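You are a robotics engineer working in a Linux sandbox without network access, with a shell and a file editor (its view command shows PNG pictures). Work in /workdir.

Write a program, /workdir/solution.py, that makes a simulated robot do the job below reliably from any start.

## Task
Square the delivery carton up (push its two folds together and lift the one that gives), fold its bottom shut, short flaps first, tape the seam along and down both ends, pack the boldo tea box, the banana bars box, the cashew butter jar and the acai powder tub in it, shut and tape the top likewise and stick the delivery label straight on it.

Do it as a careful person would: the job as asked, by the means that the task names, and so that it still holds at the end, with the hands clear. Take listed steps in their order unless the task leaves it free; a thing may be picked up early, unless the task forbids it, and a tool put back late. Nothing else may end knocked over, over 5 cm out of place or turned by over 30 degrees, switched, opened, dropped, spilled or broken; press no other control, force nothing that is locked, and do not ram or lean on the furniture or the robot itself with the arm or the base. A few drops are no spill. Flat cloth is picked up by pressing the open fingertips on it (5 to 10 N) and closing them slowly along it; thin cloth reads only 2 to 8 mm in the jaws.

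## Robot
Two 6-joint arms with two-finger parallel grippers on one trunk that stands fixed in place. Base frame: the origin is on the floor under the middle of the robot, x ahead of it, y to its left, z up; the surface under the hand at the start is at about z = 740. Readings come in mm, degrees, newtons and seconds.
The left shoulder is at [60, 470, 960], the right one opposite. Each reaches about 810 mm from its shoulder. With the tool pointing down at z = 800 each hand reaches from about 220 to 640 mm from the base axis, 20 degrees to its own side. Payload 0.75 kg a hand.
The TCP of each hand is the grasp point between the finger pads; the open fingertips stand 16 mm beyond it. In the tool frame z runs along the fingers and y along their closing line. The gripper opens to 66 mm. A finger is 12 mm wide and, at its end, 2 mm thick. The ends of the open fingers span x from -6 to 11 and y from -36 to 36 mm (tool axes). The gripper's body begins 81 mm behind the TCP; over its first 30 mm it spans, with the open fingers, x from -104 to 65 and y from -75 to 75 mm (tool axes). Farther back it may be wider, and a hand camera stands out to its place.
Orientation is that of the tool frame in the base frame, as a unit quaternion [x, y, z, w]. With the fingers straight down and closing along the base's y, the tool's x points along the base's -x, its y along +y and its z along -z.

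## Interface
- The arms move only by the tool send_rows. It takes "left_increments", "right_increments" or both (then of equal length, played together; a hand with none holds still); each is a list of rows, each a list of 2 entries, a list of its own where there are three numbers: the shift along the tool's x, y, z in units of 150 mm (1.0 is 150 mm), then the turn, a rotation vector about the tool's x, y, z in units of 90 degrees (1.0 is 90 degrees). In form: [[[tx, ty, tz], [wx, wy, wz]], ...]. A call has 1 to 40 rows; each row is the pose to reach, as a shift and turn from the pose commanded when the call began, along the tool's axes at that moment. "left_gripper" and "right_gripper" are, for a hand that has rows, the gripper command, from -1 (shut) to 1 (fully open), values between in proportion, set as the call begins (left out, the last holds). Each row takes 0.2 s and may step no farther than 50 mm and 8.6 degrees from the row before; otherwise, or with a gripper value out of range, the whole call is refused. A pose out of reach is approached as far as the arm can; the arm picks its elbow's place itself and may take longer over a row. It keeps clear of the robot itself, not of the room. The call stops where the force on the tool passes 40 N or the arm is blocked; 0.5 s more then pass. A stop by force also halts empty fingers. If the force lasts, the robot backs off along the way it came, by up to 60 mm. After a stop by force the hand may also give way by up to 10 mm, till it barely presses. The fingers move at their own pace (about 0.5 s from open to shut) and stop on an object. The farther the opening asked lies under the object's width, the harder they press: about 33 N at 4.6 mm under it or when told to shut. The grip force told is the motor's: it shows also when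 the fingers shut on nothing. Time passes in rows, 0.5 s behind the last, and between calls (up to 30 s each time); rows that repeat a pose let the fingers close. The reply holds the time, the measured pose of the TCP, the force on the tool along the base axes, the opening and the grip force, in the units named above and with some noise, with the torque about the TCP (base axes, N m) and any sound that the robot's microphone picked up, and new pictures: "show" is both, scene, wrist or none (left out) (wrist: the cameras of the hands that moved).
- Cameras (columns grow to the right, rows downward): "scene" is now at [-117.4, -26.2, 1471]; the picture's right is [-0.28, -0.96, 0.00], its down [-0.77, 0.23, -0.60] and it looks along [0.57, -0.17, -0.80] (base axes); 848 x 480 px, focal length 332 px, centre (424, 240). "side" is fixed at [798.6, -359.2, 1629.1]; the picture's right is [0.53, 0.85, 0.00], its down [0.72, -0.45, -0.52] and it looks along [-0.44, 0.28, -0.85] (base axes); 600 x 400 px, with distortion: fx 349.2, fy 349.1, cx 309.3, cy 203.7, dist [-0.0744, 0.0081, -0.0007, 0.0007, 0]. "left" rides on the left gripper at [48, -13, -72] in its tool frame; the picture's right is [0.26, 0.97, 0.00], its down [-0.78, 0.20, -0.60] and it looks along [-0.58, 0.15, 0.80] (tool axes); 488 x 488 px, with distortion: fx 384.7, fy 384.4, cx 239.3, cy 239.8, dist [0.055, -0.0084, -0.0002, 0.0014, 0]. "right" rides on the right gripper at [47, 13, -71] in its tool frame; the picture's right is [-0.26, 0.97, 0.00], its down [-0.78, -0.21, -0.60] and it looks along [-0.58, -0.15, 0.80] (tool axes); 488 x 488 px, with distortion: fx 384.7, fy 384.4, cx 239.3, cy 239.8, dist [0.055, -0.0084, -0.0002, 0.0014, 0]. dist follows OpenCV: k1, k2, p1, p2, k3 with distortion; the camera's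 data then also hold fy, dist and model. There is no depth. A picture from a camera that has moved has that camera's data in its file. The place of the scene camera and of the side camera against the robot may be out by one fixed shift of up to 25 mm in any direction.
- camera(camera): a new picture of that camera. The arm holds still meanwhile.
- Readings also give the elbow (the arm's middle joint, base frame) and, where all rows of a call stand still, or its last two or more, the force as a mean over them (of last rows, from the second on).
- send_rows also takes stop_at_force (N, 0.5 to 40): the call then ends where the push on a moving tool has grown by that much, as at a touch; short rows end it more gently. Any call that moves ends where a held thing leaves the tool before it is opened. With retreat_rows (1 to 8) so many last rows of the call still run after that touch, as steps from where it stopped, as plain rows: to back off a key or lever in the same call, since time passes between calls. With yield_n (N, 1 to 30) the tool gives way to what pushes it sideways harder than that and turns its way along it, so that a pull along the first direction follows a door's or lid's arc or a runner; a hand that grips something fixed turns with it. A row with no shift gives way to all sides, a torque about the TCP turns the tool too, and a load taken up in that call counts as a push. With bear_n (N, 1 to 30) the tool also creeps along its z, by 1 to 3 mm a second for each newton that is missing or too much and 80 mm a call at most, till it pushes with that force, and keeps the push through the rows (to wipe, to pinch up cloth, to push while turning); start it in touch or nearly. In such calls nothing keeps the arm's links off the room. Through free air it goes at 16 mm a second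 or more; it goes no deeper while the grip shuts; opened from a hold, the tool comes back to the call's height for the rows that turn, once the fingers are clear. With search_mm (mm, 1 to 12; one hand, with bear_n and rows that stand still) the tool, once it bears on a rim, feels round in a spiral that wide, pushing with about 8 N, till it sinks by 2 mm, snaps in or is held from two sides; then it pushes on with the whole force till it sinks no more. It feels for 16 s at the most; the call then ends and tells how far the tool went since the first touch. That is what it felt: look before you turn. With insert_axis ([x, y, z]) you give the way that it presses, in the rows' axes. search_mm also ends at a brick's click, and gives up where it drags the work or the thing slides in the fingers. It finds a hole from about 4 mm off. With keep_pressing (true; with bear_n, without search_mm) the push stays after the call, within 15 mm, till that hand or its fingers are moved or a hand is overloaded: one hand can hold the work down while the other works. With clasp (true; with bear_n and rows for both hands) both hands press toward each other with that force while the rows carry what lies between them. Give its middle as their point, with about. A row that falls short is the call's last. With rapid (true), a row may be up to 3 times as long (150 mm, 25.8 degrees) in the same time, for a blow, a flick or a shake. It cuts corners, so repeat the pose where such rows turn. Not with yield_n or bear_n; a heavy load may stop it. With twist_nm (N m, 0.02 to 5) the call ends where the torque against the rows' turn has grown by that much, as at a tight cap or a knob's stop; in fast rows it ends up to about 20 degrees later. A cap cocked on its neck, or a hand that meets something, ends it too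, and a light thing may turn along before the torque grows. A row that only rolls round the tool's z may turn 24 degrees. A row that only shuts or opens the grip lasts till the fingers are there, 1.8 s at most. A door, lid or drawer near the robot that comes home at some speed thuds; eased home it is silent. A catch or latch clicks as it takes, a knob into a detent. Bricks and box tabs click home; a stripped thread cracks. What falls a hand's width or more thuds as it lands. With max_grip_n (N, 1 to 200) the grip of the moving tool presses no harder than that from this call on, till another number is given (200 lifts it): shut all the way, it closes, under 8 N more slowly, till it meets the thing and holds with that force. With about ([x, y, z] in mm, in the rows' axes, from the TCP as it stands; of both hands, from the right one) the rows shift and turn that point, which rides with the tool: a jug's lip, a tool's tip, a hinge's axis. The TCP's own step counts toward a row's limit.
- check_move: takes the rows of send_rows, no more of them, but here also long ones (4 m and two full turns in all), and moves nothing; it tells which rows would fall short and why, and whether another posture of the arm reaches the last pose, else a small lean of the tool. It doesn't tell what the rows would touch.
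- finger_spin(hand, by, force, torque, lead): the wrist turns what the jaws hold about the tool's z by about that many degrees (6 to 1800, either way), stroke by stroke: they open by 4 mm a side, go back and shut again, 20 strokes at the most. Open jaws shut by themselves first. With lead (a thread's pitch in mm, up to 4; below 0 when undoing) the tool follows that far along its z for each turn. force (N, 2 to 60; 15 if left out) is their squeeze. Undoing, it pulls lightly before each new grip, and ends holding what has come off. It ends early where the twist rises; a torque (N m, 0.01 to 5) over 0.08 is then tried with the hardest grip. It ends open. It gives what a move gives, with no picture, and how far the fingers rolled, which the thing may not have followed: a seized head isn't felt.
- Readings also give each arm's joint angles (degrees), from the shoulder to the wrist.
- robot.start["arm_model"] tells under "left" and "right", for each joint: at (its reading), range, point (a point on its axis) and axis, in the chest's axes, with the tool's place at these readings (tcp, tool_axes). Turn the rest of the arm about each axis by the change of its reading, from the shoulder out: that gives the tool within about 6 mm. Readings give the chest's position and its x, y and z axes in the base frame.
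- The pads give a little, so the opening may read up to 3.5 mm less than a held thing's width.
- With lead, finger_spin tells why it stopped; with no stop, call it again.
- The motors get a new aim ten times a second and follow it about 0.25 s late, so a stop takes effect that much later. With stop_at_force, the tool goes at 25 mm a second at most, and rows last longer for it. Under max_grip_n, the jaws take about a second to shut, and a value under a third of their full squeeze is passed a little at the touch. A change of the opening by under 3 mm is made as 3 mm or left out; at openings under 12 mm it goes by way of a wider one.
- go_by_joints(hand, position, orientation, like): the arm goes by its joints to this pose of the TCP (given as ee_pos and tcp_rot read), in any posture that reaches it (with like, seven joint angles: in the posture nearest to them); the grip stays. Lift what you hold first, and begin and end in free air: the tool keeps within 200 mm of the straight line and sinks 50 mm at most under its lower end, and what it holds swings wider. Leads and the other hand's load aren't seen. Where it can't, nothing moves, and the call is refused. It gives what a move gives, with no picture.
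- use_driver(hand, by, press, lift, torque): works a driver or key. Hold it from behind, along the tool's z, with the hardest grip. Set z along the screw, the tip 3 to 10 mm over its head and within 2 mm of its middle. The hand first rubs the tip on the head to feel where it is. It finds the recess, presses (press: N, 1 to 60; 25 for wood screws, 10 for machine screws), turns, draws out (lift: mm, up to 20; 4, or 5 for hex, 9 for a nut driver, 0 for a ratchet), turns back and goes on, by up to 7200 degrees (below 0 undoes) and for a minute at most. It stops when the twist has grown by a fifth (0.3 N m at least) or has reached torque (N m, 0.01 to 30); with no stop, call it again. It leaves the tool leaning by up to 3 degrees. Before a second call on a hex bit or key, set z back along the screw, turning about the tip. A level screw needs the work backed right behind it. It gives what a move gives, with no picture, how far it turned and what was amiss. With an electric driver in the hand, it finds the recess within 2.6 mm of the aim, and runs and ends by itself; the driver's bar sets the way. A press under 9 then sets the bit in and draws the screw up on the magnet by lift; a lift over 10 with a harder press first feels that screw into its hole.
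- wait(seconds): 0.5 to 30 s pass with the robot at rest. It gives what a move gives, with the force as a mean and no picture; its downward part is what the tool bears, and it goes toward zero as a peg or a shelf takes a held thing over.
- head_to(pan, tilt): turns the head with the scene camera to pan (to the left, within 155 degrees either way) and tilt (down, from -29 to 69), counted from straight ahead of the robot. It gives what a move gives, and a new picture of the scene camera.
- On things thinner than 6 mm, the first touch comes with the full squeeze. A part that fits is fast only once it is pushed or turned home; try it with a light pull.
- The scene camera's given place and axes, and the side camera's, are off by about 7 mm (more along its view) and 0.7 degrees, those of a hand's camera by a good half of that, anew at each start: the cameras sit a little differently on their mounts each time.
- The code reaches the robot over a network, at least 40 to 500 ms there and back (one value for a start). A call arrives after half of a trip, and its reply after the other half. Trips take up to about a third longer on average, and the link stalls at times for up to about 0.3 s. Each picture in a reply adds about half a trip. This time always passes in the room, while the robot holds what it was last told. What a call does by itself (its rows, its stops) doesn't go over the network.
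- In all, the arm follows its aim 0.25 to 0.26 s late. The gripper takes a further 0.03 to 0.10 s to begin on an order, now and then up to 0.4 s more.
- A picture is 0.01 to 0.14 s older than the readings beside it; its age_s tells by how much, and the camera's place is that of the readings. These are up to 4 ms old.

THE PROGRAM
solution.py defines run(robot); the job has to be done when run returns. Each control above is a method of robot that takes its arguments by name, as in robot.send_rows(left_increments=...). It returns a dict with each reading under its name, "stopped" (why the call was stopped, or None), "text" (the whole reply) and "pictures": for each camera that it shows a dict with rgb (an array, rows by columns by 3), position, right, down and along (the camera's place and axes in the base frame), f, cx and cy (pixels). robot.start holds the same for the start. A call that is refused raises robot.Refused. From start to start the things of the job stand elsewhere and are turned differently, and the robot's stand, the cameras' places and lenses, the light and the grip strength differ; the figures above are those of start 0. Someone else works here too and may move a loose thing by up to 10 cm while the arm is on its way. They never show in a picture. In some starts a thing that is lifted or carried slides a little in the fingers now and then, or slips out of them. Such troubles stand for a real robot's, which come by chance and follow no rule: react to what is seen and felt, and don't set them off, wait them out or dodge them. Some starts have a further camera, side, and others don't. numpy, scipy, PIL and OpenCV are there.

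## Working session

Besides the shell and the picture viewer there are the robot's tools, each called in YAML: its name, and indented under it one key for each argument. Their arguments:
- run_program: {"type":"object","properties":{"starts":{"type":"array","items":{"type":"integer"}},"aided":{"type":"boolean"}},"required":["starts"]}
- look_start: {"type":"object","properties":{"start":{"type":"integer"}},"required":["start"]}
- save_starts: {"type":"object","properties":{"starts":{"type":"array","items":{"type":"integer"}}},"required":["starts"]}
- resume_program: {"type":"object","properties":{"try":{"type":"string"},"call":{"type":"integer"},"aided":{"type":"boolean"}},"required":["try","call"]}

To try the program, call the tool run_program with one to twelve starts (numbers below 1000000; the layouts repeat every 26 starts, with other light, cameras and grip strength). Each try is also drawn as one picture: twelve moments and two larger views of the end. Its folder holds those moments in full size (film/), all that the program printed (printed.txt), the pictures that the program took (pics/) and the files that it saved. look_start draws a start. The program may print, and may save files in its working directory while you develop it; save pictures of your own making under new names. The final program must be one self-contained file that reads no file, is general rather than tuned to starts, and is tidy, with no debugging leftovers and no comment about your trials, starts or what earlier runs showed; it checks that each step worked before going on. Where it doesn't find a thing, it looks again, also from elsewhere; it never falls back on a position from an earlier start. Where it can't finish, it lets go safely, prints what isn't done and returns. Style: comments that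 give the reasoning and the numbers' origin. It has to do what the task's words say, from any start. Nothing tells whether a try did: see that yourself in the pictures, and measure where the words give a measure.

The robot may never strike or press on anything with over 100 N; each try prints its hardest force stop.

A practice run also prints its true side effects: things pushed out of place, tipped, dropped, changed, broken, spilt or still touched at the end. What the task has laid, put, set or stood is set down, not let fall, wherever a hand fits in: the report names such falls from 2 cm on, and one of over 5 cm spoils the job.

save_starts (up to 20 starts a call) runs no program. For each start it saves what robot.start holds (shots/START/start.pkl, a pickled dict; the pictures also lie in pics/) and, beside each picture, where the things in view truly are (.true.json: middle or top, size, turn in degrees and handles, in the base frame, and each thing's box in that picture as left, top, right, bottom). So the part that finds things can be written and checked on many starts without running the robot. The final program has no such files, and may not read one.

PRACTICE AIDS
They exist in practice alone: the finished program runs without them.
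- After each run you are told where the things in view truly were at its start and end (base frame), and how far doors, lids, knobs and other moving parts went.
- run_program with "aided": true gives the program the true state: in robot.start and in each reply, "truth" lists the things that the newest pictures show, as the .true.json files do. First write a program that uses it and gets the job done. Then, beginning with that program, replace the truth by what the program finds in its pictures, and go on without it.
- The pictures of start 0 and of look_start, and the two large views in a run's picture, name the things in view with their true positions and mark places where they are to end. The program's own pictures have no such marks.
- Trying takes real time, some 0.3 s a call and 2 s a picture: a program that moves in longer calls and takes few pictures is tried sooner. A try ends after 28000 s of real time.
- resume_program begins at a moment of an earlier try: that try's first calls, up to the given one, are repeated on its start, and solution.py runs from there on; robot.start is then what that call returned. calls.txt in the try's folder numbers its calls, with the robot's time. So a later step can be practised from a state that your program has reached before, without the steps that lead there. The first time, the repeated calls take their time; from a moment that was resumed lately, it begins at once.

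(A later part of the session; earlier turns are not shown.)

```bash
cd /workdir && sed -n 296,350p src/60_job.py; cat src/45_ways.py
```

```text
            path = [(state[:3], rot_z(state[3])) for state in states]
            swept = np.vstack([filling(carton.at(state)) for state in states])
            pinches = steer_ways(path, side, carton.state[4 + LEFT] * (side == LEFT), depth)
            way = self.sprung[side] < 90 and possible(self.plan, "right", pinches, None, opening, (carton,))
            if way:
                self.make_room(swept, self.swept(way))
                self.travel(way)
                self.confirm(carton)
                self.pinch(way)
                self.do("slide", way)
                self.grip(right=opening)
                self.do("away", way)
            else:
                path = [(0, shifted(pose, -Z * HIGH / 2)) for pose in path]
                self.clasp([self.plan(hand, clasp_ways(path, hand), None, WIDE, (carton, *HANDS)) for hand in HANDS], swept)
            carton.state = states[-1]
            self.park(*HANDS)
            self.follow(carton, 60)

    # -- shutting an end
    def see_flaps(self, *expected):
        self.carton.state[4:8] = expected
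        self.follow(self.carton, 20)

    def fold_short_flaps(self):
        """Fold both short flaps, and the left long one far enough to keep them down; gives the right hand's way that holds them."""
        carton = self.carton
        near = self.plan("left", fold_near_ways(), carton, 36, (NEAR, "right"))
        far = self.plan("right", fold_far_ways(), carton, 44, (FAR, NEAR, "left"), least=-3)
        self.make_room(self.swept(near), self.swept(far))
        self.reach(near, far)
        self.do("near", near, far)
        self.settle(*HANDS)
        self.do("tip lean flat", near, far)
        self.sprung = 54, 0, 52, 0
        self.do("away", far)
        self.see_flaps(54, 0, 94, 0)
        hold = self.choose("right", hold_shorts_ways(), carton, WIDE, (FAR, NEAR), least=-3)
        self.move(dict(right=hold.poses("over")), 25, dict(right=WIDE))
        self.settle("right")
        self.do("press hold", hold)
        self.do("away", near)
        self.see_flaps(90, 0, 90, 0)
        pinch = self.choose("left", break_left_ways(), carton, 30, (carton,))
        self.travel(pinch)
        self.pinch(pinch)
        self.do("turn back", pinch)
        self.sprung = 85, 35, 85, 0
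        self.grip(left=30)
        self.do("away", pinch)
        self.see_flaps(90, 35, 90, 0)
        return hold

    def shut(self):
        """Fold the upper end's flaps in, the short ones first. The long ones spring half open again, but keep those down."""
# ---------------------------------------------------------- the hands' ways
# Each function gives the ways in which a hand might do one piece of work, the
# best liked first. The fingers grip only with their pads and their very ends;
# their backs slide. So whatever is pushed is pushed against the other hand or
# down on the table.
def pulled(state, goal, spot):
    """The flat carton's states as a spot on it is pulled to its place at a goal.

    It trails behind that spot roughly as if its weight rested on a ring of radius 90.
    """
    def point(state):
        return state[:3] + rot_z(state[3]) @ spot
    states, step = [state], (point(goal) - point(state)) / 4
    for _ in range(4):
        lever = rot_z(states[-1][3]) @ (spot - X * SHORT / 2)
        yaw = states[-1][3] + atan2(np.cross(lever, step)[2], lever @ lever + 90 ** 2)
        states.append(np.r_[point(states[-1]) + step - rot_z(yaw) @ spot, yaw, state[4]])
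    return states


def pull_ways(states, spot):
    """Upright fingertips, pressed on the flat carton, hold better than the table does."""
    clear = (30 + SHORT * sin(states[0][4])) * Z
    for yaw in (0, 90, -90, 180):
        on = [compose((state[:3], rot_z(state[3])), tip_at(spot + 8 * Z, leaning(Y, 0, yaw))) for state in states]
        yield dict(over=leg(shifted(on[0], clear)), slide=leg(*on, pace=12, push=-15 * Z),
                   away=leg(shifted(on[-1], clear), pace=20))


def flat_left_ways():
    """Shut fingertips on the table, against the end of the flat carton's lower layer."""
    for yaw, flip in options((0, 10, -10, 20, 30), (0, 180)):
        def at(x, z):
            return tip_at(vec(x, 0, z), leaning(rot_z(yaw) @ X, 44, flip))
        yield dict(over=leg(at(-125, 40)), touch=leg(at(-125, 12), at(-125, -1), push=-6 * Z),
                   meet=leg(at(-112, 1), pace=4), squeeze=leg(push=28 * X), start=leg(push=28 * X),
                   harder=leg(push=38 * X), hardest=leg(push=48 * X),
                   rise=leg(push=14 * X, pace=18), stand=leg(push=6 * X, pace=18),
                   away=leg(at(-140, 40), at(-200, 130), pace=35))


def flat_right_ways(opened):
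    """The lower of the fingertips, open by 50, against the far fold at the height of its crease.

    Pushed on that line the carton's middle bulges, and the tip lifts the fold along its arc. Then
    both tips on the upper wall take it past square, to 134 degrees; it springs back to about 90.
    Opened: the angle that the walls have already.
    """
    for lean, tilt, flip in options((42, 38, 48), (0, 6, 10), (0, 180)):
        def at(corner, lean, out=0, up=0):
            R, corner = leaning(-X, lean), max(corner, opened)
            fold = vec(LONG / 2 + 1 + SHORT * cos(corner) + out, 0, 2.3 + SHORT * sin(corner) + up)
            return tip_at(fold + 26 * R[:, 1], R @ rot_z(flip))

        def on(corner, up=0):
            R = leaning(-X, tilt * (corner - 90) / 44, flip)
            return tip_at(vec(LONG / 2 - 29 + SHORT * cos(corner), 0, 5 + SHORT * sin(corner) + up + 26 * abs(R[2, 1])), R)
        yield dict(over=leg(at(FLAT, lean, 15, 35)),
                   touch=leg(at(FLAT, lean, 15, 5), at(FLAT, lean, 15, -9), push=-6 * Z),
                   level=leg(at(FLAT, lean, 16), at(FLAT, lean, 6), pace=5), meet=leg(at(FLAT, lean), pace=4, push=-4 * X),
                   squeeze=leg(at(FLAT, lean), at(FLAT, lean), push=-28 * X),
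                   start=leg(at(6, lean), at(16, lean), at(24, lean), pace=6, push=-28 * X),
                   harder=leg(push=-38 * X), hardest=leg(push=-48 * X),
                   rise=leg(at(34, lean - 2), at(45, 36), pace=18, push=(-13, 0, -4)),
                   stand=leg(at(60, 30), at(80, 20), pace=18, push=(-5, 0, -3)),
                   hold=leg(at(88, 15), at(92, 0, 0, 1), pace=8, push=-14 * Z),
                   past=leg(on(92), on(102), pace=10, push=-12 * Z), far=leg(*map(on, (115, 128, 134)), push=-6 * Z),
                   back=leg(*map(on, (120, 105, 90)), pace=12, push=-4 * Z),
                   ease=leg(on(90, 10), pace=2), away=leg(on(90, 35), pace=20))


def tip_up_path(state, goal):
    """Poses of the lying carton's middle on the way to standing bottom up at a goal (place, yaw)."""
    p, R = compose((state[:3], rot_z(state[3])), lying_middle(state[4]))
    end, yaw = goal[:3] - Z * HIGH / 2, wrap(goal[3] - state[3] + 90, 180) - 90
    # The lift lets the flaps' corners, 150 mm from the middle, swing past the table.
    steps = ((0, 0, p[2] - end[2]), (0, 0, -16), (30, 0, 39), (60, 0.2, 49), (90, 0.5, 39), (90, 1, 29), (89, 1, 0))
    return [(np.r_[(p + (end - p) * tip / 90)[:2], end[2] + up], rot_z(yaw * share) @ R @ rot_x(-tip))
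            for tip, share, up in steps]


def tip_up_ways(path, corner):
    """A pinch on the upper bottom flap, 42 mm deep, carries the empty carton."""
    pinch = rot_z(corner) @ X * SHORT / 2 + vec(0, BOARD / 2, HIGH / 2 + 34)
    for yaw, flip in options((20, 10, 30, 0, 40, -10), (0, 180)):
        def at(out=0, dip=6):
            return tip_at(pinch + out * Z, tool(rot_y(yaw) @ rot_x(-dip) @ -Z, Y) @ rot_z(flip))
        carried = [compose(pose, at()) for pose in path]
        yield dict(over=leg(compose(path[0], at(60, 20))), pinch=leg(compose(path[0], at(15, 20)), carried[0], pace=20),
                   lift=leg(*carried[1:3], pace=25), carry=leg(*carried[3:-1], pace=25), down=leg(carried[-1], pace=8),
                   away=leg(shifted(carried[-1], 60 * Z), pace=30))


def on_flap(side, place, angle, radius, off=0):
    """A point on a flap's outer face, or so far off it; place: where along its crease."""
    out = rot_z(90 * side) @ X
    crease = out * SHORT / 2 + place * X if side in (LEFT, RIGHT) else out * LONG / 2 + place * Y - BOARD * Z
    return crease + radius * (Z * cos(angle) - out * sin(angle)) + (BOARD + off) * (out * cos(angle) + Z * sin(angle))


def steer_ways(path, side, angle, depth):
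    """A pinch, so deep, on a long flap that stands at some angle slides the carton along a path of poses."""
    for lean, along, roll in options((0, 15, 28, -15, 40), (0, -25, -55), (90, -90)):
        def at(pose, out=0, up=0):
            tip = on_flap(side, along, angle, FLAP - depth + out, -BOARD / 2) + up * Z
            return compose(pose, tip_at(tip, rot_x(angle) @ leaning(X, lean, roll)))
        yield dict(over=leg(at(path[0], depth + 20, angle / 4)), pinch=leg(at(path[0], depth + 5), at(path[0]), pace=20),
                   slide=leg(*(at(pose, 0, 3) for pose in path[1:]), pace=12),
                   away=leg(at(path[-1], depth), at(path[-1], depth + 20, angle / 4), pace=30))


def fold_legs(at, side, last):
    """A pad's edge folds a flap; at(angle, radius) gives the poses.

    It creeps toward the crease, so that its friction presses the carton on the table instead of shoving it.
    """
    inward, stiff = -rot_z(90 * side) @ X, 1.5 if side in (LEFT, RIGHT) else 1
    return dict(near=leg(at(0, 66, 8), pace=15),
                tip=leg(at(0, 66), at(15, 62), at(30, 57), pace=8, push=stiff * (6 * inward - 4 * Z)),
                lean=leg(at(48, 53), at(65, 51), push=stiff * (3.5 * inward - 7 * Z)),
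                flat=leg(at(80, 50), at(last, 50), push=stiff * (2 * inward - 8 * Z)))


PUSH_LINE = 18.0  # both short flaps are pushed on this line left of the seam, so that the carton does not turn


def fold_near_ways():
    """Open by 36, the lower finger folds the near flap; the upper one passes over its edge."""
    for yaw, lean, flip in options((4, 10, 18), (48, 54, 42), (0, 180)):
        R = leaning(rot_z(-yaw) @ X, lean)

        def at(*where):
            return tip_at(on_flap(NEAR, PUSH_LINE, *where) + 18 * R[:, 1], R @ rot_z(flip))
        yield dict(over=leg(at(0, 66, 25)), **fold_legs(at, NEAR, 96),
                   away=leg(*(shifted(at(96, 50), by) for by in ((-10, 0, 20), (-75, 0, 50))), pace=25))


def fold_far_ways():
    """Open by 44 and astride the far flap, the outer finger draws it in."""
    for tilt, lean in options((14, 20, 8), (5, 10, 16)):
        def at(angle, *where):
            R = rot_x(tilt + 16 * cos(angle)) @ leaning(X, lean)
            return tip_at(on_flap(FAR, PUSH_LINE, angle, *where) - 22 * R[:, 1], R)
        yield dict(over=leg(at(0, 100, 18)), **fold_legs(at, FAR, 104), away=leg(at(75, 52), at(50, 52, 45), pace=20))


def hold_shorts_ways():
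    """Wide open, one hand keeps both short flaps down, though they end 68 mm apart.

    It leans: the lower finger presses the far flap down, slips off its edge into the gap and
    holds it with its back, while the upper fingertip comes to stand on the near flap.
    """
    for across, tilt in options((-40, -35, -44), (0, -3, 4)):
        def at(along, up, lean=20):
            R = rot_x(tilt) @ leaning(-X, lean)
            return tip_at(vec(along, across, up) + WIDE / 2 * R[:, 1], R @ rot_z(180))
        yield dict(over=leg(at(60, 62, 8)), press=leg(at(62, 34, 12), at(52, 12, 17), at(42, -2), push=-4 * Z),
                   hold=leg(at(31, -3), at(10, -27), pace=8, push=-12 * Z),
                   away=leg(at(20, 5), at(35, 70, 10), pace=25))


def break_left_ways():
    """A fresh crease takes 0.4 N m, and a push that hard would shove the carton; a pinch on the flap's end just turns it."""
    for slant, flip in options((68, 62, 74), (0, 180)):
        def at(angle, back=0):
            R = rot_x(angle) @ leaning(X, slant, 90 + flip)
            return tip_at(on_flap(LEFT, -82, angle, 56, -BOARD / 2) - back * R[:, 2], R)
        yield dict(over=leg(at(0, 50)), pinch=leg(at(0), pace=15), turn=leg(*map(at, (15, 30, 45, 60, 74)), push=-8 * Z),
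                   back=leg(at(55), at(36)), away=leg(at(36, 50), pace=20))


def fold_left_ways():
    """Wide open, the upper finger folds the left flap; the lower one ends beside the wall and backs it."""
    for slant, along, flip in options((42, 48, 35), (-45, -60), (0, 180)):
        R = rot_x(-25) @ leaning(X, slant, 90)

        def at(*where):
            return tip_at(on_flap(LEFT, along, *where) - np.sign(R[2, 1]) * WIDE / 2 * R[:, 1], R @ rot_z(flip))
        yield dict(over=leg(at(30, 62, 25)), down=leg(at(30, 62, 3), at(45, 61, 3), at(60, 59, 3), push=(0, -3, -7)),
                   near=leg(at(75, 56, 3), at(90, 54, 3), push=(0, -1, -24)),
                   tip=leg(push=(0, -8, -24)), lean=leg(push=(0, -4, -24)), flat=leg(push=-20 * Z),
                   away=leg(at(70, 54, 5), at(45, 54, 30), pace=20))


def fold_right_ways():
    """Open by 36, the lower finger folds the right flap."""
    for lean, yaw, flip in options((42, 48, 35), (0, -10, 10), (0, 180)):
        R = leaning(rot_z(yaw) @ Y, lean)

        def at(*where):
            return tip_at(on_flap(RIGHT, -25, *where) + 18 * R[:, 1], R @ rot_z(flip))
        yield dict(over=leg(at(0, 66, 28)), **fold_legs(at, RIGHT, 90), away=leg(at(70, 50, 3), at(40, 50, 35), pace=20))


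def on_top(along, across, up, yaw, lean):
    return tip_at(vec(along, across, BOARD / 2 + 4 + up), leaning(rot_z(-yaw) @ X, lean, 90))


def hold_shut_ways():
    """Wide open, a fingertip on each long flap: pressed so hard, the table's friction bears the gun's push too."""
    for yaw, lean, along in options((15, 25, 5, 33), (52, 58, 45), (-25, -40)):
        yield dict(over=leg(on_top(along, 0, 75, yaw, lean)), near=leg(on_top(along, 0, 58, yaw, lean)),
                   press=leg(on_top(along, 0, 0, yaw, lean), push=-32 * Z),
                   away=leg(on_top(along, 0, 45, yaw, lean), pace=25))


def hold_down_ways():
    """Wide open, near the top's middle and out of the gun's way; an edge would buckle."""
    for across, along, yaw, lean in options((15, 28), (-10, 5, -25), (50, 40, 60, 70), (45, 52, 58, 64)):
        yield dict(over=leg(on_top(along, across, 30, yaw, lean)),
                   press=leg(on_top(along, across, 0, yaw, lean), push=-28 * Z),
                   away=leg(on_top(along, across, 30, yaw, lean), pace=20))


GUN_GRASP = np.zeros(3), np.diag([1.0, -1, -1])  # this way round the wrist's roll is in mid-range while taping
ASKEW = 0, 5, -5, 10, -10                        # where the roll's range ends; the handle turns straight in the jaws


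def gun_lifts(home):
    """The hand's poses from the grip on the lying gun till it is up; home: the way toward the shoulder.

    Lifted level, the gun would swing down between the pads. So it is slid nearer if it lies far
    out, and tilted on its nose before it leaves the table.
    """
    for slide, down, yaw, last in options((0, 40, 80, 120, 160), (-90, -60, -30, 0), ASKEW, (72, 62, 54)):
        toward = rot_z(down) @ X
        nose = ROLLER + ROLLER_R * toward - GUN_HALF * Z

        def at(tilt, up=0, by=slide):
            R = turn(np.cross(Z, toward) * tilt)
            return compose((by * home + up * Z, rot_z(yaw)), compose((nose - R @ nose, R), GUN_GRASP))
        yield [at(0, 0, 0), at(0, 1), at(18), at(36), at(54), at(min(64, last), 4), at(last, 60)]


def tape_legs(grip, height, squeeze, firmer=0, pried=0):
    """Up the far wall, along the seam toward the robot and down the near wall, 45 mm on each.

    grip: the gun's pose in the hand; height: of the seam; squeeze: the jaws' N; firmer: N more on the
    walls; pried: degrees by which the handle has turned in the jaws. The tape sticks from about 4 N on.
    The roller passes the two edges in the air, or it would catch; the tape bridges 35 mm.
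    """
    def pressing(along_n, up_n, *places, pace=6):
        force, poses = vec(along_n, 0, up_n), []
        for along, up, handle in places:
            axes = rot_y(handle) @ rot_x(90)
            torque = (np.cross(axes @ ROLLER, force) + np.cross(axes @ GUN_MIDDLE, 9.81 * GUN_KG * Z))[1] / 1000
            # The wrist gives 7.5 degrees a N m. Past what the squeeze holds, the handle pries the jaws and gives 26 more.
            prying = max(pried * (abs(along_n) > 4), min(10, 26 * (abs(torque) - 0.0195 * squeeze)))
            twist = 7.5 * torque + np.sign(torque) * min(prying, 14)
            poses.append(compose((vec(along, 0, BOARD + up) - axes @ ROLLER, rot_y(twist) @ axes), inverse(grip)))
        return leg(*poses, pace=pace, push=force / 0.6)

    def low(along, up):
        """A flat handle gives the wall little lever, but the hand's rail has to stay above the robot's stand."""
        return along, up, max(10, 15 + 0.35 * (837 - height - min(up, -12)))

    def cut(handle, up=-48):
        blade = (rot_y(handle) @ rot_x(90) @ (BLADE - ROLLER))[0]
        return pressing(min(5, 190 / handle), 0, (-END - max(ROLLER_R, blade), up, handle), pace=12)
    r, wall, far, near = ROLLER_R, END + ROLLER_R, -5.3 - firmer, 5.5 + firmer
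    return dict(
        over=pressing(0, 0, (wall + 15, 30, 94)), behind=pressing(0, 0, (wall + 12, -46, 94), pace=25),
        stick=pressing(far, 0, (wall, -48, 94), (wall, -36, 94), pace=4), climb=pressing(far, 1, (wall, -10, 94)),
        ease=pressing(-1, 0, (wall, -10, 94)), mount=pressing(0, 1, (wall - 3, 19, 94), (96, 21, 95)),
        begin=pressing(-1, -8, (96, r, 95), (50, r, 97)), run=pressing(-1, -8, (-65, r, 90), pace=12),
        edge=pressing(-1, -7, (-97, r, 88)),
        dip=pressing(0, -2, *np.linspace((-97, r, 88), low(-97, r), 8), pace=25),
        dismount=pressing(0, 0, low(-END, 18), low(-wall - 3, 16), low(-wall - 9, 4), low(-wall - 6, -4)),
        touch=pressing(3, 0, low(-wall, -11), pace=4), lean=pressing(near, 0, low(-wall, -14), pace=4),
        upper=pressing(near, -1, low(-wall, -30), pace=4), lower=pressing(near, -1, low(-wall, -45), pace=4),
        cut0=cut(36), cut1=cut(48), cut2=cut(58), cut3=cut(66), cut4=cut(66, -62),
        away=pressing(0, 0, (-END - 50, -50, 62), (-END - 50, 60, 62), pace=20))


def turn_over_path(carton, goal, sense):
    """Poses of the middle while the carton turns half round the base's y, to end at a goal (place, yaw)."""
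    start, end = carton.state[:3] - Z * HIGH / 2, goal[:3] - Z * HIGH / 2
    top = end[2] + 160  # the flaps' corners lie 190 mm from the middle
    steps = [(0, start[2]), (0, start[2] + 25), *((t, top) for t in np.linspace(0.1, 1, 7)), (1, end[2] + 25), (1, end[2])]
    return [(t, (np.r_[(start + (end - start) * t)[:2], z],
                 rot_y(180 * t * sense) @ rot_z(carton.state[3] * (1 - t) - goal[3] * t))) for t, z in steps]


def clasp_ways(path, hand):
    """Each hand, wide open, takes an upright edge between its fingertips; the two edges lie diagonally opposite."""
    slants = 0, -12, 12, -24, 24
    lasts, dips = (slants, (15,)) if path[-1][0] else ((0,), (20, 35, 48))
    for first, last, dip, flip in options(slants, lasts, dips, (0, 180)):
        def at(t, pose, off=0):
            line = rot_z(45 + first + (last - first) * t) @ X
            R = turn(line * (dip - 35 * t)) @ tool(np.cross(line, Z), line) @ rot_z(flip)
            notch = tip_at(vec(-END, SIDE, -12) + line * (1, -1, 0) * WIDE / 2 - off * R[:, 2], R)
            return compose((pose[0], pose[1] @ rot_z(0 if hand == "left" else 180)), notch)
        yield dict(over=leg(at(*path[0], 45)), meet=leg(at(*path[0])), turn=leg(*(at(*step) for step in path)),
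                   away=leg(at(*path[-1]), at(*path[-1], 45)))


def bearing(hand, p):
    """The yaw of the way from a hand's shoulder to a place; leaning that way, the hand reaches farthest."""
    return atan2(*(p[:2] - SHOULDER[hand][:2])[::-1])


def pick_ways(good, hand, lean, depth, ahead=0, rolls=(-90, 90), skews=(0,)):
    """The fingers close level across a good's width, or so many degrees askew, their tips so deep under its top."""
    yaw = wrap(bearing(hand, good.state) - good.state[3])
    ends = (0, 180) if abs(yaw) < 90 else (180, 0)
    yaws = yaw + vec(0, 20, -20, 40, -40, 60, -60, 85, -85) if good.round else np.add.outer(skews, ends).ravel()
    for roll, yaw in itertools.product(rolls, yaws):
        toward = rot_z(yaw) @ X
        grasp = tip_at(toward * ahead + Z * (good.size[2] - depth), leaning(toward, lean, roll))
        yield dict(over=leg(shifted(grasp, (depth + 35) * Z)), down=leg(grasp, pace=20),
                   up=leg(shifted(grasp, 45 * Z), pace=20))


def shift_picks(good, hand):
    """Sets of ways to pick a good up that is only to be moved. Askew, a hand reaches a box that lies far out and crosswise."""
    for skews, lean in itertools.product(((0,), (10, -10), (20, -20)), (45, 30, 58, 15)):
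        if skews == (0,) or not good.round:
            yield pick_ways(good, hand, lean, good.depth, skews=skews)


def put_legs(pose, lift):
    return dict(over=leg(shifted(pose, 35 * Z)), down=leg(shifted(pose, 12 * Z), pose, pace=8),
                up=leg(shifted(pose, lift * Z), pace=25))


# How a good is gripped and where it goes, along and across the seam. The boxes
# stand across the two ends and the pots between them. The hand's rail is nearly
# as long as the carton, so it stays over the middle: a box goes in tilted, lands
# on its inner edge and rocks flat. Pitch and lean keep the camera off the long flaps.
Berth = namedtuple("Berth", "depth ahead lean pitch tilt along across")


def berth_pose(good, berth):
    """The good's pose in the carton's frame as it is let go, just on the short flaps that are its floor."""
    floor = vec(berth.along, berth.across, BOARD - HIGH)
    if good.round:
        return floor - 2 * Z, rot_z(90 * np.sign(berth.across))
    outward = np.sign(berth.along)
    tilted = rot_x(berth.pitch) @ rot_y(-berth.tilt * outward)
    corner = vec(outward * good.size[1], good.size[0], 0) / 2
    return floor - corner * Y + tilted @ corner, tilted @ rot_z(90)


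def berth_legs(good, berth):
    """A box comes down 14 mm short of its berth, so that the rail's end passes inside the short flap's edge."""
    end = compose(berth_pose(good, berth), tip_at(vec(berth.ahead, 0, good.size[2] - berth.depth), leaning(X, berth.lean, -90)))
    short = shifted(end, 0 if good.round else -14 * np.sign(berth.along) * X)
    return dict(over=leg(shifted(short, 198 * Z)), near=leg(shifted(short, 80 * Z), pace=25),
                down=leg(shifted(short, 5 * Z), shifted(end, 3 * Z), end, pace=10),
                up=leg(shifted(end, 50 * Z), pace=15), away=leg(shifted(short, 180 * Z), pace=35))


LABEL_PINCH = 14.0           # how far the fingers take the label's end
LABEL_PLACE = vec(0, 35, 0)  # as the leaflet has it: in the middle of one flap, its edge on the seam


def label_pick_ways():
    """Nearly level fingers take the end that overhangs the feeder, and lift the label off."""
    for dip, yaw, flip in options((18, 24), (0, -12, 12, -24, -36, -48, -58, -68), (0, 180)):
        pinch = tip_at(X * (LABEL_PINCH - LABEL[0] / 2), rot_y(dip) @ leaning(rot_z(yaw) @ X, 90, flip))
        yield dict(over=leg(shifted(pinch, -35 * X)), down=leg(pinch, pace=12), up=leg(shifted(pinch, 100 * Z)))


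def label_lay_ways(R):
    """The label hangs 50 mm; its far end touches first, and the fingers (axes R) come down on an arc about that."""
    free = LABEL[0] - LABEL_PINCH

    def at(z, steeper=0, back=0):
        x = LABEL[0] / 2 - np.sqrt(free ** 2 - min(z, 51) ** 2) - back
        return tip_at(LABEL_PLACE + vec(x, 0, BOARD + z), rot_y(steeper) @ R)
    yield dict(over=leg(at(75)), lay=leg(at(52), at(40), at(28, 2), at(15, 5), at(3, 8), pace=6),
               peel=leg(at(4, 8, 12), at(10, 8, 35), pace=4), away=leg(at(50, 8, 70), pace=25))


def label_press_ways():
    """Fingertips, open by 46, hold the label's far end down and then dab along it; rubbing would drag the carton."""
    for lean, roll in options((-25, -18, 0, 25), (90, -90)):
        def at(along, up=0):
            return tip_at(LABEL_PLACE + vec(along, 0, BOARD + 2 + up), leaning(X, lean, roll))
        dabs = np.linspace(48, -46, 6)
        legs = dict(over=leg(at(dabs[0], 35)), press=leg(at(dabs[0]), push=-20 * Z))
        for k, (last, along) in enumerate(zip(dabs, dabs[1:])):
            legs.update({f"hop{k}": leg(at(last, 12), at(along, 12)), f"dab{k}": leg(at(along), pace=6, push=-16 * Z)})
        yield dict(legs, away=leg(at(dabs[-1], 40), pace=20))
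```

```bash
cd /workdir && cat src/50_bench.py
```

```text
# -------------------------------------------------------- seeing and handling
SURE = 0.3    # a match from which on a thing counts as seen
STRAY = 110.0  # how far someone may have moved a thing


def mark_step(thing):
    """A spacing that gives some hundred marks on a thing's edges."""
    return max(max(part.half) for part in thing.parts) / 10 + 2


class Bench(Room):
    """The robot at the table, with its cameras."""

    def __init__(self, robot):
        super().__init__(robot)
        self.errors = None
        self.whites = {}
        self.table = Thing("table", table_shape, (-20, 20), (6,))

    def shoot(self, camera):
        picture = self.call("camera", camera=camera)["pictures"][camera]
        return View(camera, picture, *({hand: read(hand) for hand in HANDS} for read in (self.read_joints, self.opening)))

    def develop(self, view):
        view.correct(self.errors)
        view.white = self.whites.get(view.name, view.white)
        for hand in HANDS:
            view.cover(arm_spheres(hand, view.joints[hand] + self.arms[hand].zero, view.openings[hand]))
        return view

    def look(self, *cameras):
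        return [self.develop(self.shoot(camera)) for camera in cameras]

    def calibrate(self):
        """Look at the table from many postures, and learn from that where the joints and cameras truly are."""
        # Till the things are found, the arms keep above the goods and short of the table's far half.
        unknown = Thing("unknown", lambda: [block((700, 0, 40), (1800, 3000, 80)), block((790, -150, 150), (400, 1000, 280))])
        unknown.state = vec(0, 0, TABLE, 0)
        self.things = [unknown]
        for hand in HANDS:
            self.arms[hand].q = self.joints(hand)
        for hand in HANDS:
            self.take_charge(hand)
        self.park(*HANDS)
        self.call("head_to", pan=-10, tilt=48)
        views = []
        for hand in HANDS:
            for q in TOUR[hand]:
                self.travel(Stand(hand, vec(*q)))
                views.append(self.shoot(hand))
            self.park(hand)
        views.insert(0, self.shoot("scene"))
        self.errors, _ = calibrate(views)
        for hand, arm in self.arms.items():
            arm.q, arm.zero = arm.q - arm.zero + self.errors[hand][:6], self.errors[hand][:6]
        self.things = []
        ahead = cells_round((520, -130), (150, 550), 10) @ np.eye(2, 3) + TABLE * Z
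        tones = [look_up(view.tones, view.project(ahead))[view.shows(ahead)] for view in map(self.develop, views)]
        for camera in DOUBT:  # the brighter half of what lies ahead is bare table
            seen = np.vstack([some for some, view in zip(tones, views) if view.name == camera])
            self.whites[camera] = np.median(seen[seen[:, 0] >= np.median(seen[:, 0])], 0)
        return list(map(self.develop, views))

    def take_charge(self, hand):
        """Rows count from the pose last commanded; a small joint move makes that a known one."""
        self.swing(hand, self.joints(hand) - vec(0, 2, 1, 0, 0, 0))

    def screens(self, thing):
        """The parts that may hide a thing."""
        carried = [placed(self.load(hand), self.pose(hand)) for hand in self.held if self.held[hand][0] is not thing]
        return sum(carried, self.obstacles((thing, "table")))

    def refit(self, thing, views, starts=None, rise=0):
        """Correct a thing's state, from the best of some guesses, if it does show there. Rise: its height's doubt."""
        others, step = self.screens(thing), mark_step(thing)
        doubt = np.r_[6, 6, rise, 4 * (np.ptp(thing.yaws) > 1), thing.loose]
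        found = []
        for start in starts or [thing.state]:
            state = fit(thing.at, start, doubt, views, others, step)
            edges, colour = match(views, thing.at(state), others, step)[0], paint(views[0], thing.at(state))[0]
            if edges >= SURE and colour >= 0.2:
                found.append((edges + 0.5 * colour + 0.04 * (start is thing.state), state))
        if found:
            thing.state = max(found, key=lambda one: one[0])[1]
        return bool(found)

    def search(self, thing, view, cells=None, yaws=None, more=()):
        """Seek a thing in a view at some places, else all over the table, within a range of yaws; more views help to fit it."""
        parts = thing.at(thing.state * np.r_[0, 0, 1, 0, np.ones(len(thing.loose))])
        if cells is None:
            cells = cells_round(self.table.parts[0].middle[:2], (480, 720), 8)
            free = gaps_to(np.c_[cells, np.full(len(cells), self.top + 30)], self.screens(thing)) > 5
            cells = cells[free & (self.inside_table(cells) > -20)]
            core = min((part for part in parts if part.colour not in (None, "white")),
                       key=lambda part: (not part.round, norm(part.middle[:2])))
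            spots = cells[np.argsort(-paint(view, [core], (cells - core.middle[:2]) @ np.eye(2, 3)))[:1500]]
            cells = cells[cdist(cells, spots).min(1) <= norm(core.middle[:2]) + 1]
        reach = max(norm(part.middle[:2]) + max(part.half) for part in parts)
        yaws = np.arange(*(yaws or thing.yaws), atan2(14, reach))
        guesses = sweep(thing.at, thing.state, view, self.screens(thing), 2 * mark_step(thing), cells, yaws)
        return self.refit(thing, [view, *more], [thing.state, *guesses])

    def scan(self, thing, views, index, values):
        """Set one of a thing's measures to that of some values at which it matches best."""
        others, step = self.screens(thing), mark_step(thing)
        thing.state = max((np.r_[thing.state[:index], value, thing.state[index + 1:]] for value in values),
                          key=lambda state: match(views, thing.at(state), others, step)[0])

    def find_table(self, view):
        table = self.table
        for guess in sweep(table.at, vec(0, 0, TABLE, 0, 700), view, self.screens(table), 100,
                           cells_round((1000, -180), (160, 250), 10), np.arange(*table.yaws, 1.0)):
            table.state = guess
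            self.scan(table, [view], 4, range(600, 860, 3))
            if self.refit(table, [view]):
                return
        raise Trouble("the table's edges do not show")

    def inside_table(self, points):
        """How far inside the table's edges points lie."""
        top, = self.table.parts
        return (top.half[:2] - np.abs((points[..., :2] - top.middle[:2]) @ top.axes[:2, :2])).min(-1)

    def follow(self, thing, within=24, hands=()):
        """See where a thing has got to, with the head's camera and those of some hands; tells how far off it was."""
        view, *more = self.look("scene", *hands)
        before = thing.state
        yaws = before[3] + np.clip(thing.yaws - np.mean(thing.yaws), -min(30, within / 2), min(30, within / 2))
        if not self.search(thing, view, cells_round(before[:2], within, 4 + within / 60), tuple(yaws), more):
            raise Trouble(f"the {thing.name} is not where it should be")
        return norm(thing.state[:2] - before[:2]) + abs(thing.state[3] - before[3])

    def confirm(self, thing, hands=()):
        """Make sure that no one has moved a thing since it was last seen."""
        if self.follow(thing, STRAY, hands) > 12:
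            raise Trouble(f"the {thing.name} has been moved")

    def watch(self, hand, eyes, target):
        """A picture of a place by a hand's camera, from one of some points."""
        picture = self.robot.start["pictures"][hand]
        p, R = vec(*self.robot.start[hand + "_ee_pos"]), Rotation.from_quat(self.robot.start[hand + "_tcp_rot"]).as_matrix()
        mount = inverse(compose(inverse((p, R)), (vec(*picture["position"]), tool(picture["along"], R[:, 1]))))
        poses = [compose((eye, tool(target - eye, Y + 0.01 * X) @ rot_z(roll)), mount)
                 for eye in eyes for roll in range(0, 360, 30)]
        self.travel(self.choose(hand, (dict(over=leg(pose)) for pose in poses), least=ROOMY, enough=ROOMY))
        return self.look(hand)[0]

    def find(self, *things):
        """Seek things with the arms out of the way; where the head's camera fails, the hands' look from above."""
        self.park(*(hand for hand in HANDS if not self.arms[hand].push.any()))
        view, = self.look("scene")
        lost = [thing for thing in things if not self.refit(thing, [view]) or thing.loose]
        self.things = [thing for thing in self.things if thing not in lost]
        for hand, y in ((None, 0), ("left", 250), ("left", 0), ("right", -250), ("right", -550)):
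            if hand and lost and not self.arms[hand].push.any():
                eyes = [vec(x, (y + SHOULDER[hand][1]) / 2, 1200) for x in (380, 300)]
                view = self.watch(hand, eyes, vec(480, y, self.top))
                self.park(hand)
            for thing in list(lost):
                if self.search(thing, view):
                    lost.remove(thing)
                    self.things.append(thing)
        self.things += lost
        if lost:
            raise Trouble("not to be found: " + ", ".join(thing.name for thing in lost))

    def reach(self, *ways):
        """Travel to where ways begin, and look once more from there before the hands close in."""
        thing, hands = ways[0].thing, [way.hand for way in ways]
        self.travel(*ways)
        self.settle(*hands)
        self.confirm(thing, hands)
        self.do("over", *ways)
        self.settle(*hands)

    def take(self, way, width, force, kg):
        """Grip a way's thing and lift it."""
        hand, thing = way.hand, way.thing
        self.reach(way)
        self.do("down", way)
        self.grip(rows=6, force=force, **{hand: 0})
        if abs(self.opening(hand) - width) > 7:
            raise Trouble(f"the fingers missed the {thing.name}")
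        self.things.remove(thing)
        self.held[hand] = thing, inverse(way.legs["down"].poses[-1])
        self.arms[hand].load = kg
        self.do("up", way)

    def let_go(self, hand, opening):
        thing, grip = self.held.pop(hand)
        p, R = compose(self.pose(hand), grip)
        thing.state = vec(*p[:2], thing.state[2], atan2(R[1, 0], R[0, 0]))
        self.things.append(thing)
        self.arms[hand].load = 0.0
        self.grip(**{hand: opening})

    def set_down(self, way):
        self.travel(Stand(way.hand, way.start))
        self.settle(way.hand)
        self.do("down", way)
        self.let_go(way.hand, way.opening)
        self.do("up", way)

    def put_back(self, hand, opening):
        thing, grip = self.held[hand]
        poses = [compose((thing.state[:3] + Z, rot_z(thing.state[3] + yaw)), inverse(grip)) for yaw in ASKEW]
        self.set_down(self.choose(hand, (put_legs(pose, 75) for pose in poses), None, opening, ("table",), least=0))

    def withdraw(self):
        """After a trouble: let go of the carton, draw the hands back, and note what has dropped out of them."""
        for hand in HANDS:
            arm = self.arms[hand]
            if arm.load and self.opening(hand) < 9:
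                self.let_go(hand, 30)
            elif hand not in self.held and self.opening(hand) < 9:
                self.grip(**{hand: 20})
            (p, R), gap = arm.aim, self.gauge(hand)
            if gap(arm.q) < ROOMY:
                back = 0 if hand in self.held else -R[:, 2]
                for way in ([40 * back + 10 * Z, 80 * back + 30 * Z], [30 * back + 10 * Z, 80 * Z], [80 * Z], [30 * Z]):
                    if possible(self.move, {hand: [(p + by, R) for by in way]}, 20):
                        break
```

```bash
cd /workdir/dev && python3 tw.py 083 2>&1 | tail -40; cat tw.py
```

```text
"""tw.py run.. : the near wall and the top, rectified, after each taping"""
from tr import *
import re
ims=[]
for d in sorted(sum((glob.glob(f'/workdir/runs/{r}*') for r in sys.argv[1:]),[])):
    L=open(d+'/log.txt').read(); T=None
    for m in re.finditer(r'cut0 R.*?up R.*?see carton \[(\d+)\]',L,re.S):
        T=T or Try(d); c=int(m[1]); j=T.job(c); j.carton.state=[r for r in T.of('fitted') if r[0]==c and r[1]=='carton'][-1][2]; v=T.view(c,j); p,R=j.carton.pose
        s,y=np.meshgrid(np.arange(-235,80,1.0),np.arange(60,-60,-1.0),indexing='ij')
        P=p+np.stack([-END-np.minimum(s,0),y,BOARD-np.maximum(s,0)],-1)@R.T; uv=np.float32(v.project(P))
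        a=cv2.remap(np.ascontiguousarray(v.rgb[:,:,::-1]),uv,None,cv2.INTER_CUBIC); a[235:]=np.clip(a[235:]*1.7,0,255)
        for k in(235,255,275,295): a[k,:12]=255
        cv2.putText(a,d.split('/')[-1].replace('_start',':')+' %d'%c,(2,12),0,.42,(255,0,0),1); ims.append(a)
        if os.environ.get('V'):
            t=cv2.remap(v.tones,uv,None,cv2.INTER_LINEAR)[...,1]; print(d[-11:],c,I(100*(t[:,48:72].mean(1)-np.r_[t[:,:18].T,t[:,-18:].T].mean(0))[[20,120,220,*range(245,310,5)]]))
show(ims,13)
```

```bash
cd /workdir/dev && V=1 python3 tw.py 083 2>&1 | tail -40
```

```text
/083_start1 385 [89,80,82,80,80,82,81,79,80,80,82,79,65,35,10,2]
/083_start1 830 [84,80,80,48,48,50,49,43,36,34,34,38,42,45,46,44]
083_start10 311 [82,78,77,87,78,79,81,80,74,50,16,4,1,1,2,2]
083_start12 332 [94,87,84,77,68,70,70,69,67,66,67,66,61,41,15,1]
083_start12 740 [89,84,82,52,47,45,44,44,43,41,43,46,46,45,45,45]
083_start13 352 [88,85,82,96,86,81,82,80,79,79,81,80,70,46,17,4]
083_start13 783 [86,83,75,56,56,56,54,47,37,34,37,44,48,49,48,45]
083_start19 303 [88,81,83,93,83,83,83,87,92,89,87,85,82,56,14,0]
083_start19 719 [92,78,80,72,74,73,69,64,61,63,63,59,59,58,55,53]
/083_start4 390 [99,83,83,68,53,57,57,58,56,55,55,55,52,36,10,1]
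/083_start4 808 [88,83,83,4,0,1,0,0,0,8,31,49,52,50,46,43]
/083_start4 915 [88,83,81,6,-1,-1,-1,0,0,7,29,49,54,51,47,45]
/083_start4 1021 [87,82,84,2,0,0,1,0,1,13,37,52,53,50,46,45]
/083_start6 366 [89,81,80,26,8,0,0,0,0,0,0,2,1,-1,0,0]
/083_start6 462 [87,80,81,92,77,46,12,-1,-2,0,1,0,-1,-1,0,0]
/083_start6 558 [88,81,79,87,79,74,74,73,73,72,70,70,65,44,14,2]
/083_start6 981 [87,81,83,9,1,0,0,0,3,14,37,57,65,67,66,64]
/083_start6 1091 [87,81,83,8,0,-1,0,2,6,18,41,59,67,68,65,63]
/083_start6 1197 [87,83,82,11,2,0,-1,-1,0,7,28,54,66,69,67,64]
/083_start7 406 [84,81,77,84,78,78,77,76,76,77,76,70,47,18,4,1]
/083_start7 811 [85,79,76,62,55,54,54,53,50,47,47,46,46,46,45,43]
```

View /workdir/v/a.png

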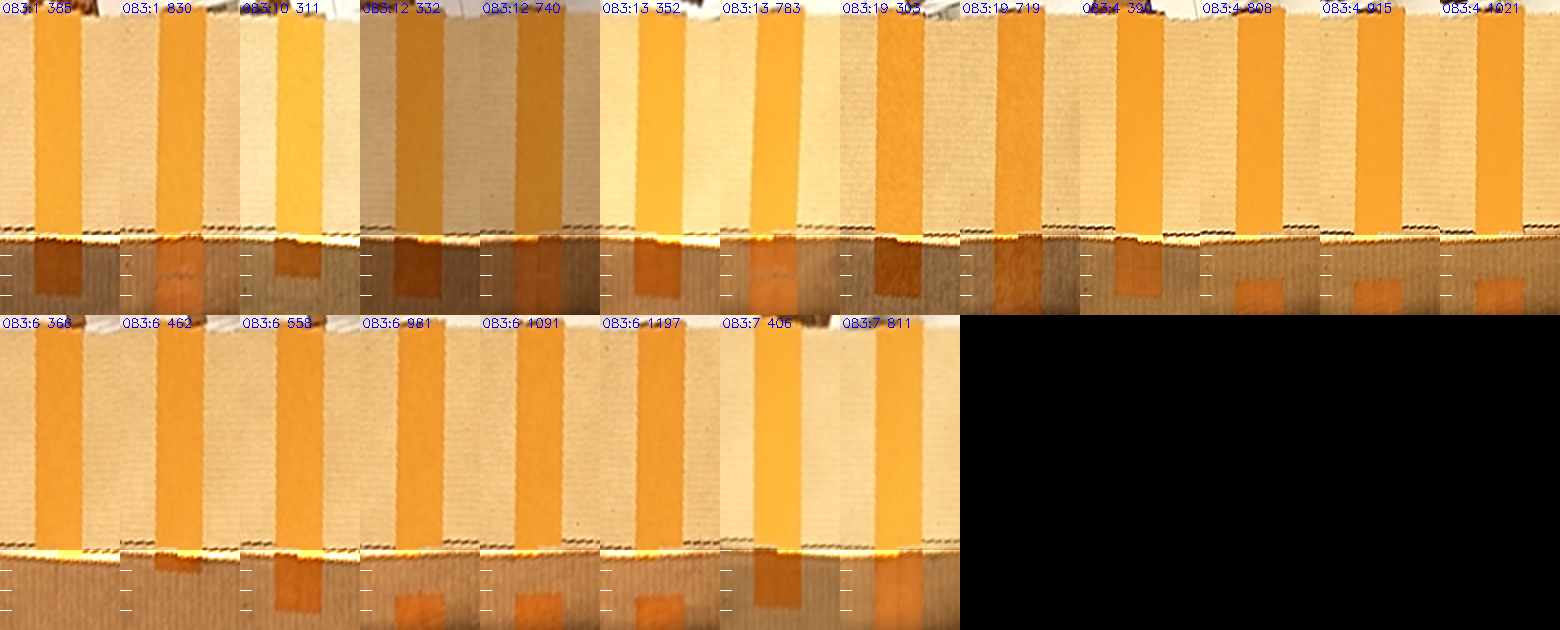

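```bash
cd /workdir/dev && cat t3.py; cat ../lg; W=170 ../lg 4 'edge R' 60 | tail -64
```

```text
"""t3.py try.. : the roller's path in the carton's frame"""
from tr import *
import re
for n in sys.argv[1:]:
    T=Try(n if '_' in n else int(n)); L=open(T.d+'/log.txt').read().split('\n'); print('--',n); out=[]
    for l in L:
        if l.startswith('    grip'):
            d=np.array(re.findall(r'-?[\d.]+',l),float); c=T.of('grip')[len([1 for m in L[:L.index(l)] if m.startswith('    grip')])][0]; j=T.job(c); grip=compose(j.held['right'][1],(d[:3],turn(d[3:]))); out.append('\n')
        if 'heard' in l and out: out.append(''.join(w[0] for w in re.findall('rip|snap',l)).upper())
        m=re.match(r'  #(\d+) t\d+ (%s) R'%os.environ.get('P','behind|stick|climb|mount|begin|run|dip|dismount|lean|descend|cut.'),l)
        if m and out:
            r=T.read(int(m[1]))['right']; p,R=compose(inverse(j.carton.pose),compose(r['pose'],grip)); 
            out.append('%s%s h%d'%(m[2][:4],I(p+R@ROLLER-Z*BOARD/2),atan2(-R[2,0],R[0,0]))+(' y%d r%d'%(atan2(R[0,2],-R[1,2]),atan2(R[2,2],-R[1,2])) if os.environ.get('A') else '')+(' M%d o%.1f m%s'%(100*(j.carton.pose[1].T@r['M'])[1],r['o'],I(j.carton.pose[1].T@(r['pose'][0]-forward('right',r['q'])[0]))) if os.environ.get('F') else '')+';')
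    print(*out)
#!/bin/sh
# lg start from-pattern [lines] : part of the newest try's log at that start
d=$(ls -d /workdir/runs/*_start$1 | tail -1); echo "--- $d"
sed -n "/$2/,\$p" $d/log.txt | grep -v '^    chose' | sed "s/; the commanded pose is now the measured one//; s/'\] stopped.*//; s/<run_path>.//; s/ (the readings are from after the stop)//" | cut -c1-${W:-170} | head -${3:-30}
--- /workdir/runs/083_start4
  #350 t540 edge R m[0,-1,-2] F[6,7,3] o22 C[463,-61,867] y155 t90 W87 B:90,90,90,90 
  ! 351 send_rows ['stops so far: 1, the hardest at 41 N'] None
  #352 t544 dip R m[0,-1,-3] F[0,2,4] o22 C[464,-61,866] y155 t90 W87 B:90,90,90,90 T:?,0,?,1 
    see carton [353] 0.50 [426,-130,915,-25,90,86,90,93,0] d[1,0,0,0,0,-2,0,2,0]
  ! 354 send_rows ['stops so far: 1, the hardest at 41 N'] None
  ! 355 go_by_joints ['stops so far: 1, the hardest at 41 N'] None
  ! 356 send_rows ['stops so far: 1, the hardest at 41 N'] None
  ! 357 send_rows ['stops so far: 1, the hardest at 41 N'] None
  #358 t553 press L m[-8,-5,-5] F[3,-2,24] o66 C[461,-68,866] y155 t90 W87 B:90,90,90,90 
    see carton [359] 0.47 [421,-139,915,-23,90,86,89,93,0] d[-5,-9,0,1,0,-1,-1,0,0]
  ! 360 send_rows ['stops so far: 1, the hardest at 41 N'] None
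  #361 t557 dismount R m[0,-1,-3] F[-2,2,0] o22 C[461,-68,866] y155 t90 W87 B:90,90,90,90 T:?,?,-5,? 
  ! 362 send_rows ['stops so far: 1, the hardest at 41 N'] None
  #363 t558 touch R m[0,-1,-2] F[-4,1,2] o22 C[461,-68,866] y155 t90 W87 B:90,90,90,90 T:?,?,-5,? 
  ! 364 send_rows ['heard: rip', 'stops so far: 1, the hardest at 41 N'] None
  #365 t559 lean R m[1,-1,-2] F[-5,2,2] o22 C[461,-68,866] y155 t90 W87 B:90,90,90,90 T:?,?,-4,? 
  ! 366 send_rows ['heard: rip', 'stops so far: 1, the hardest at 41 N'] None
  #367 t561 upper R m[2,-2,-5] F[-6,1,2] o22 C[462,-68,866] y155 t90 W87 B:90,90,90,90 T:?,?,-4,? 
  ! 368 send_rows ['heard: rip', 'stops so far: 1, the hardest at 41 N'] None
  #369 t562 lower R m[2,-3,-6] F[-3,-5,3] o22 C[462,-67,866] y155 t90 W87 B:90,90,90,90 T:?,?,-3,? 
  ! 370 send_rows ['stops so far: 1, the hardest at 41 N'] None
  #371 t565 cut0 R m[-2,-1,-2] F[-9,9,-12] o23 C[462,-67,866] y155 t90 W87 B:90,90,90,90 T:?,?,-3,? 
  ! 372 send_rows ['stops so far: 1, the hardest at 41 N'] None
  #373 t566 cut1 R m[3,-2,-4] F[-5,3,-11] o23 C[462,-67,866] y155 t90 W87 B:90,90,90,90 
  ! 374 send_rows ['heard: snap', 'stops so far: 1, the hardest at 41 N'] None
  #375 t568 cut2 R m[7,-1,-5] F[-2,1,-14] o23 C[462,-67,866] y155 t90 W87 B:90,90,90,90 T:?,?,-3,? 
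  ! 376 send_rows ['stops so far: 1, the hardest at 41 N'] None
  #377 t570 away R m[0,0,-7] F[0,3,-11] o23 C[462,-67,866] y155 t90 W87 B:90,90,90,90 T:?,?,-3,? 
  ! 378 send_rows ['stops so far: 1, the hardest at 41 N'] None
  #379 t571 away L m[-2,0,1] F[2,-1,-6] o66 C[464,-64,866] y155 t90 W87 B:90,90,90,90 
  ! 380 send_rows ['stops so far: 1, the hardest at 41 N'] None
  ! 381 send_rows ['stops so far: 1, the hardest at 41 N'] None
  ! 382 go_by_joints ['stops so far: 1, the hardest at 41 N'] None
  ! 383 send_rows ['stops so far: 1, the hardest at 41 N'] None
  ! 384 send_rows ['stops so far: 1, the hardest at 41 N'] None
  ! 385 send_rows ['stops so far: 1, the hardest at 41 N'] None
  #386 t593 down R m[1,0,1] F[7,-5,0] o22 C[464,-64,866] y155 t90 T:?,?,?,1 
  ! 387 send_rows ['stops so far: 1, the hardest at 41 N'] None
  ! 388 send_rows ['stops so far: 1, the hardest at 41 N'] None
  #389 t596 up R m[0,0,0] F[-1,0,-6] o45 C[464,-64,866] y155 t90 T:?,?,?,1 
    see carton [390] 0.50 [427,-133,915,-25,90,86,89,93,0] d[6,6,0,-1,0,0,0,0,0]
== 5 turn the carton over #391 t596 real 1190
  ! 392 send_rows ['stops so far: 1, the hardest at 41 N'] None
  ! 393 send_rows ['stops so far: 1, the hardest at 41 N'] None
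  ! 394 go_by_joints ['stops so far: 1, the hardest at 41 N'] None
  ! 395 send_rows ['stops so far: 1, the hardest at 41 N'] None
  ! 396 send_rows ['stops so far: 1, the hardest at 41 N'] None
    see carton [397] 0.55 [427,-133,915,-24,90,86,89,92,0] d[0,0,0,0,0,1,0,-1,0]
  ! 398 send_rows ['stops so far: 1, the hardest at 41 N'] None
  ! 399 send_rows ['stops so far: 1, the hardest at 41 N'] None
  ! 400 send_rows ['stops so far: 1, the hardest at 41 N'] None
  #401 t620 meet L m[1,1,-2] F[-5,7,5] o66 R m[1,-3,0] F[0,-1,3] o66 C[463,-66,866] y156 t90 W87 B:90,90,90,90 
  ! 402 send_rows ['stops so far: 1, the hardest at 41 N'] None
  ! 403 send_rows ['stops so far: 1, the hardest at 41 N'] None
  ! 404 send_rows ['stops so far: 1, the hardest at 41 N'] None
  ! 405 send_rows ['stops so far: 1, the hardest at 41 N'] None
  ! 406 send_rows ['stops so far: 1, the hardest at 41 N'] None
  ! 407 send_rows ['stops so far: 1, the hardest at 41 N'] None
  ! 408 send_rows ['stops so far: 1, the hardest at 41 N'] None
  ! 409 send_rows ['stops so far: 1, the hardest at 41 N'] None
```

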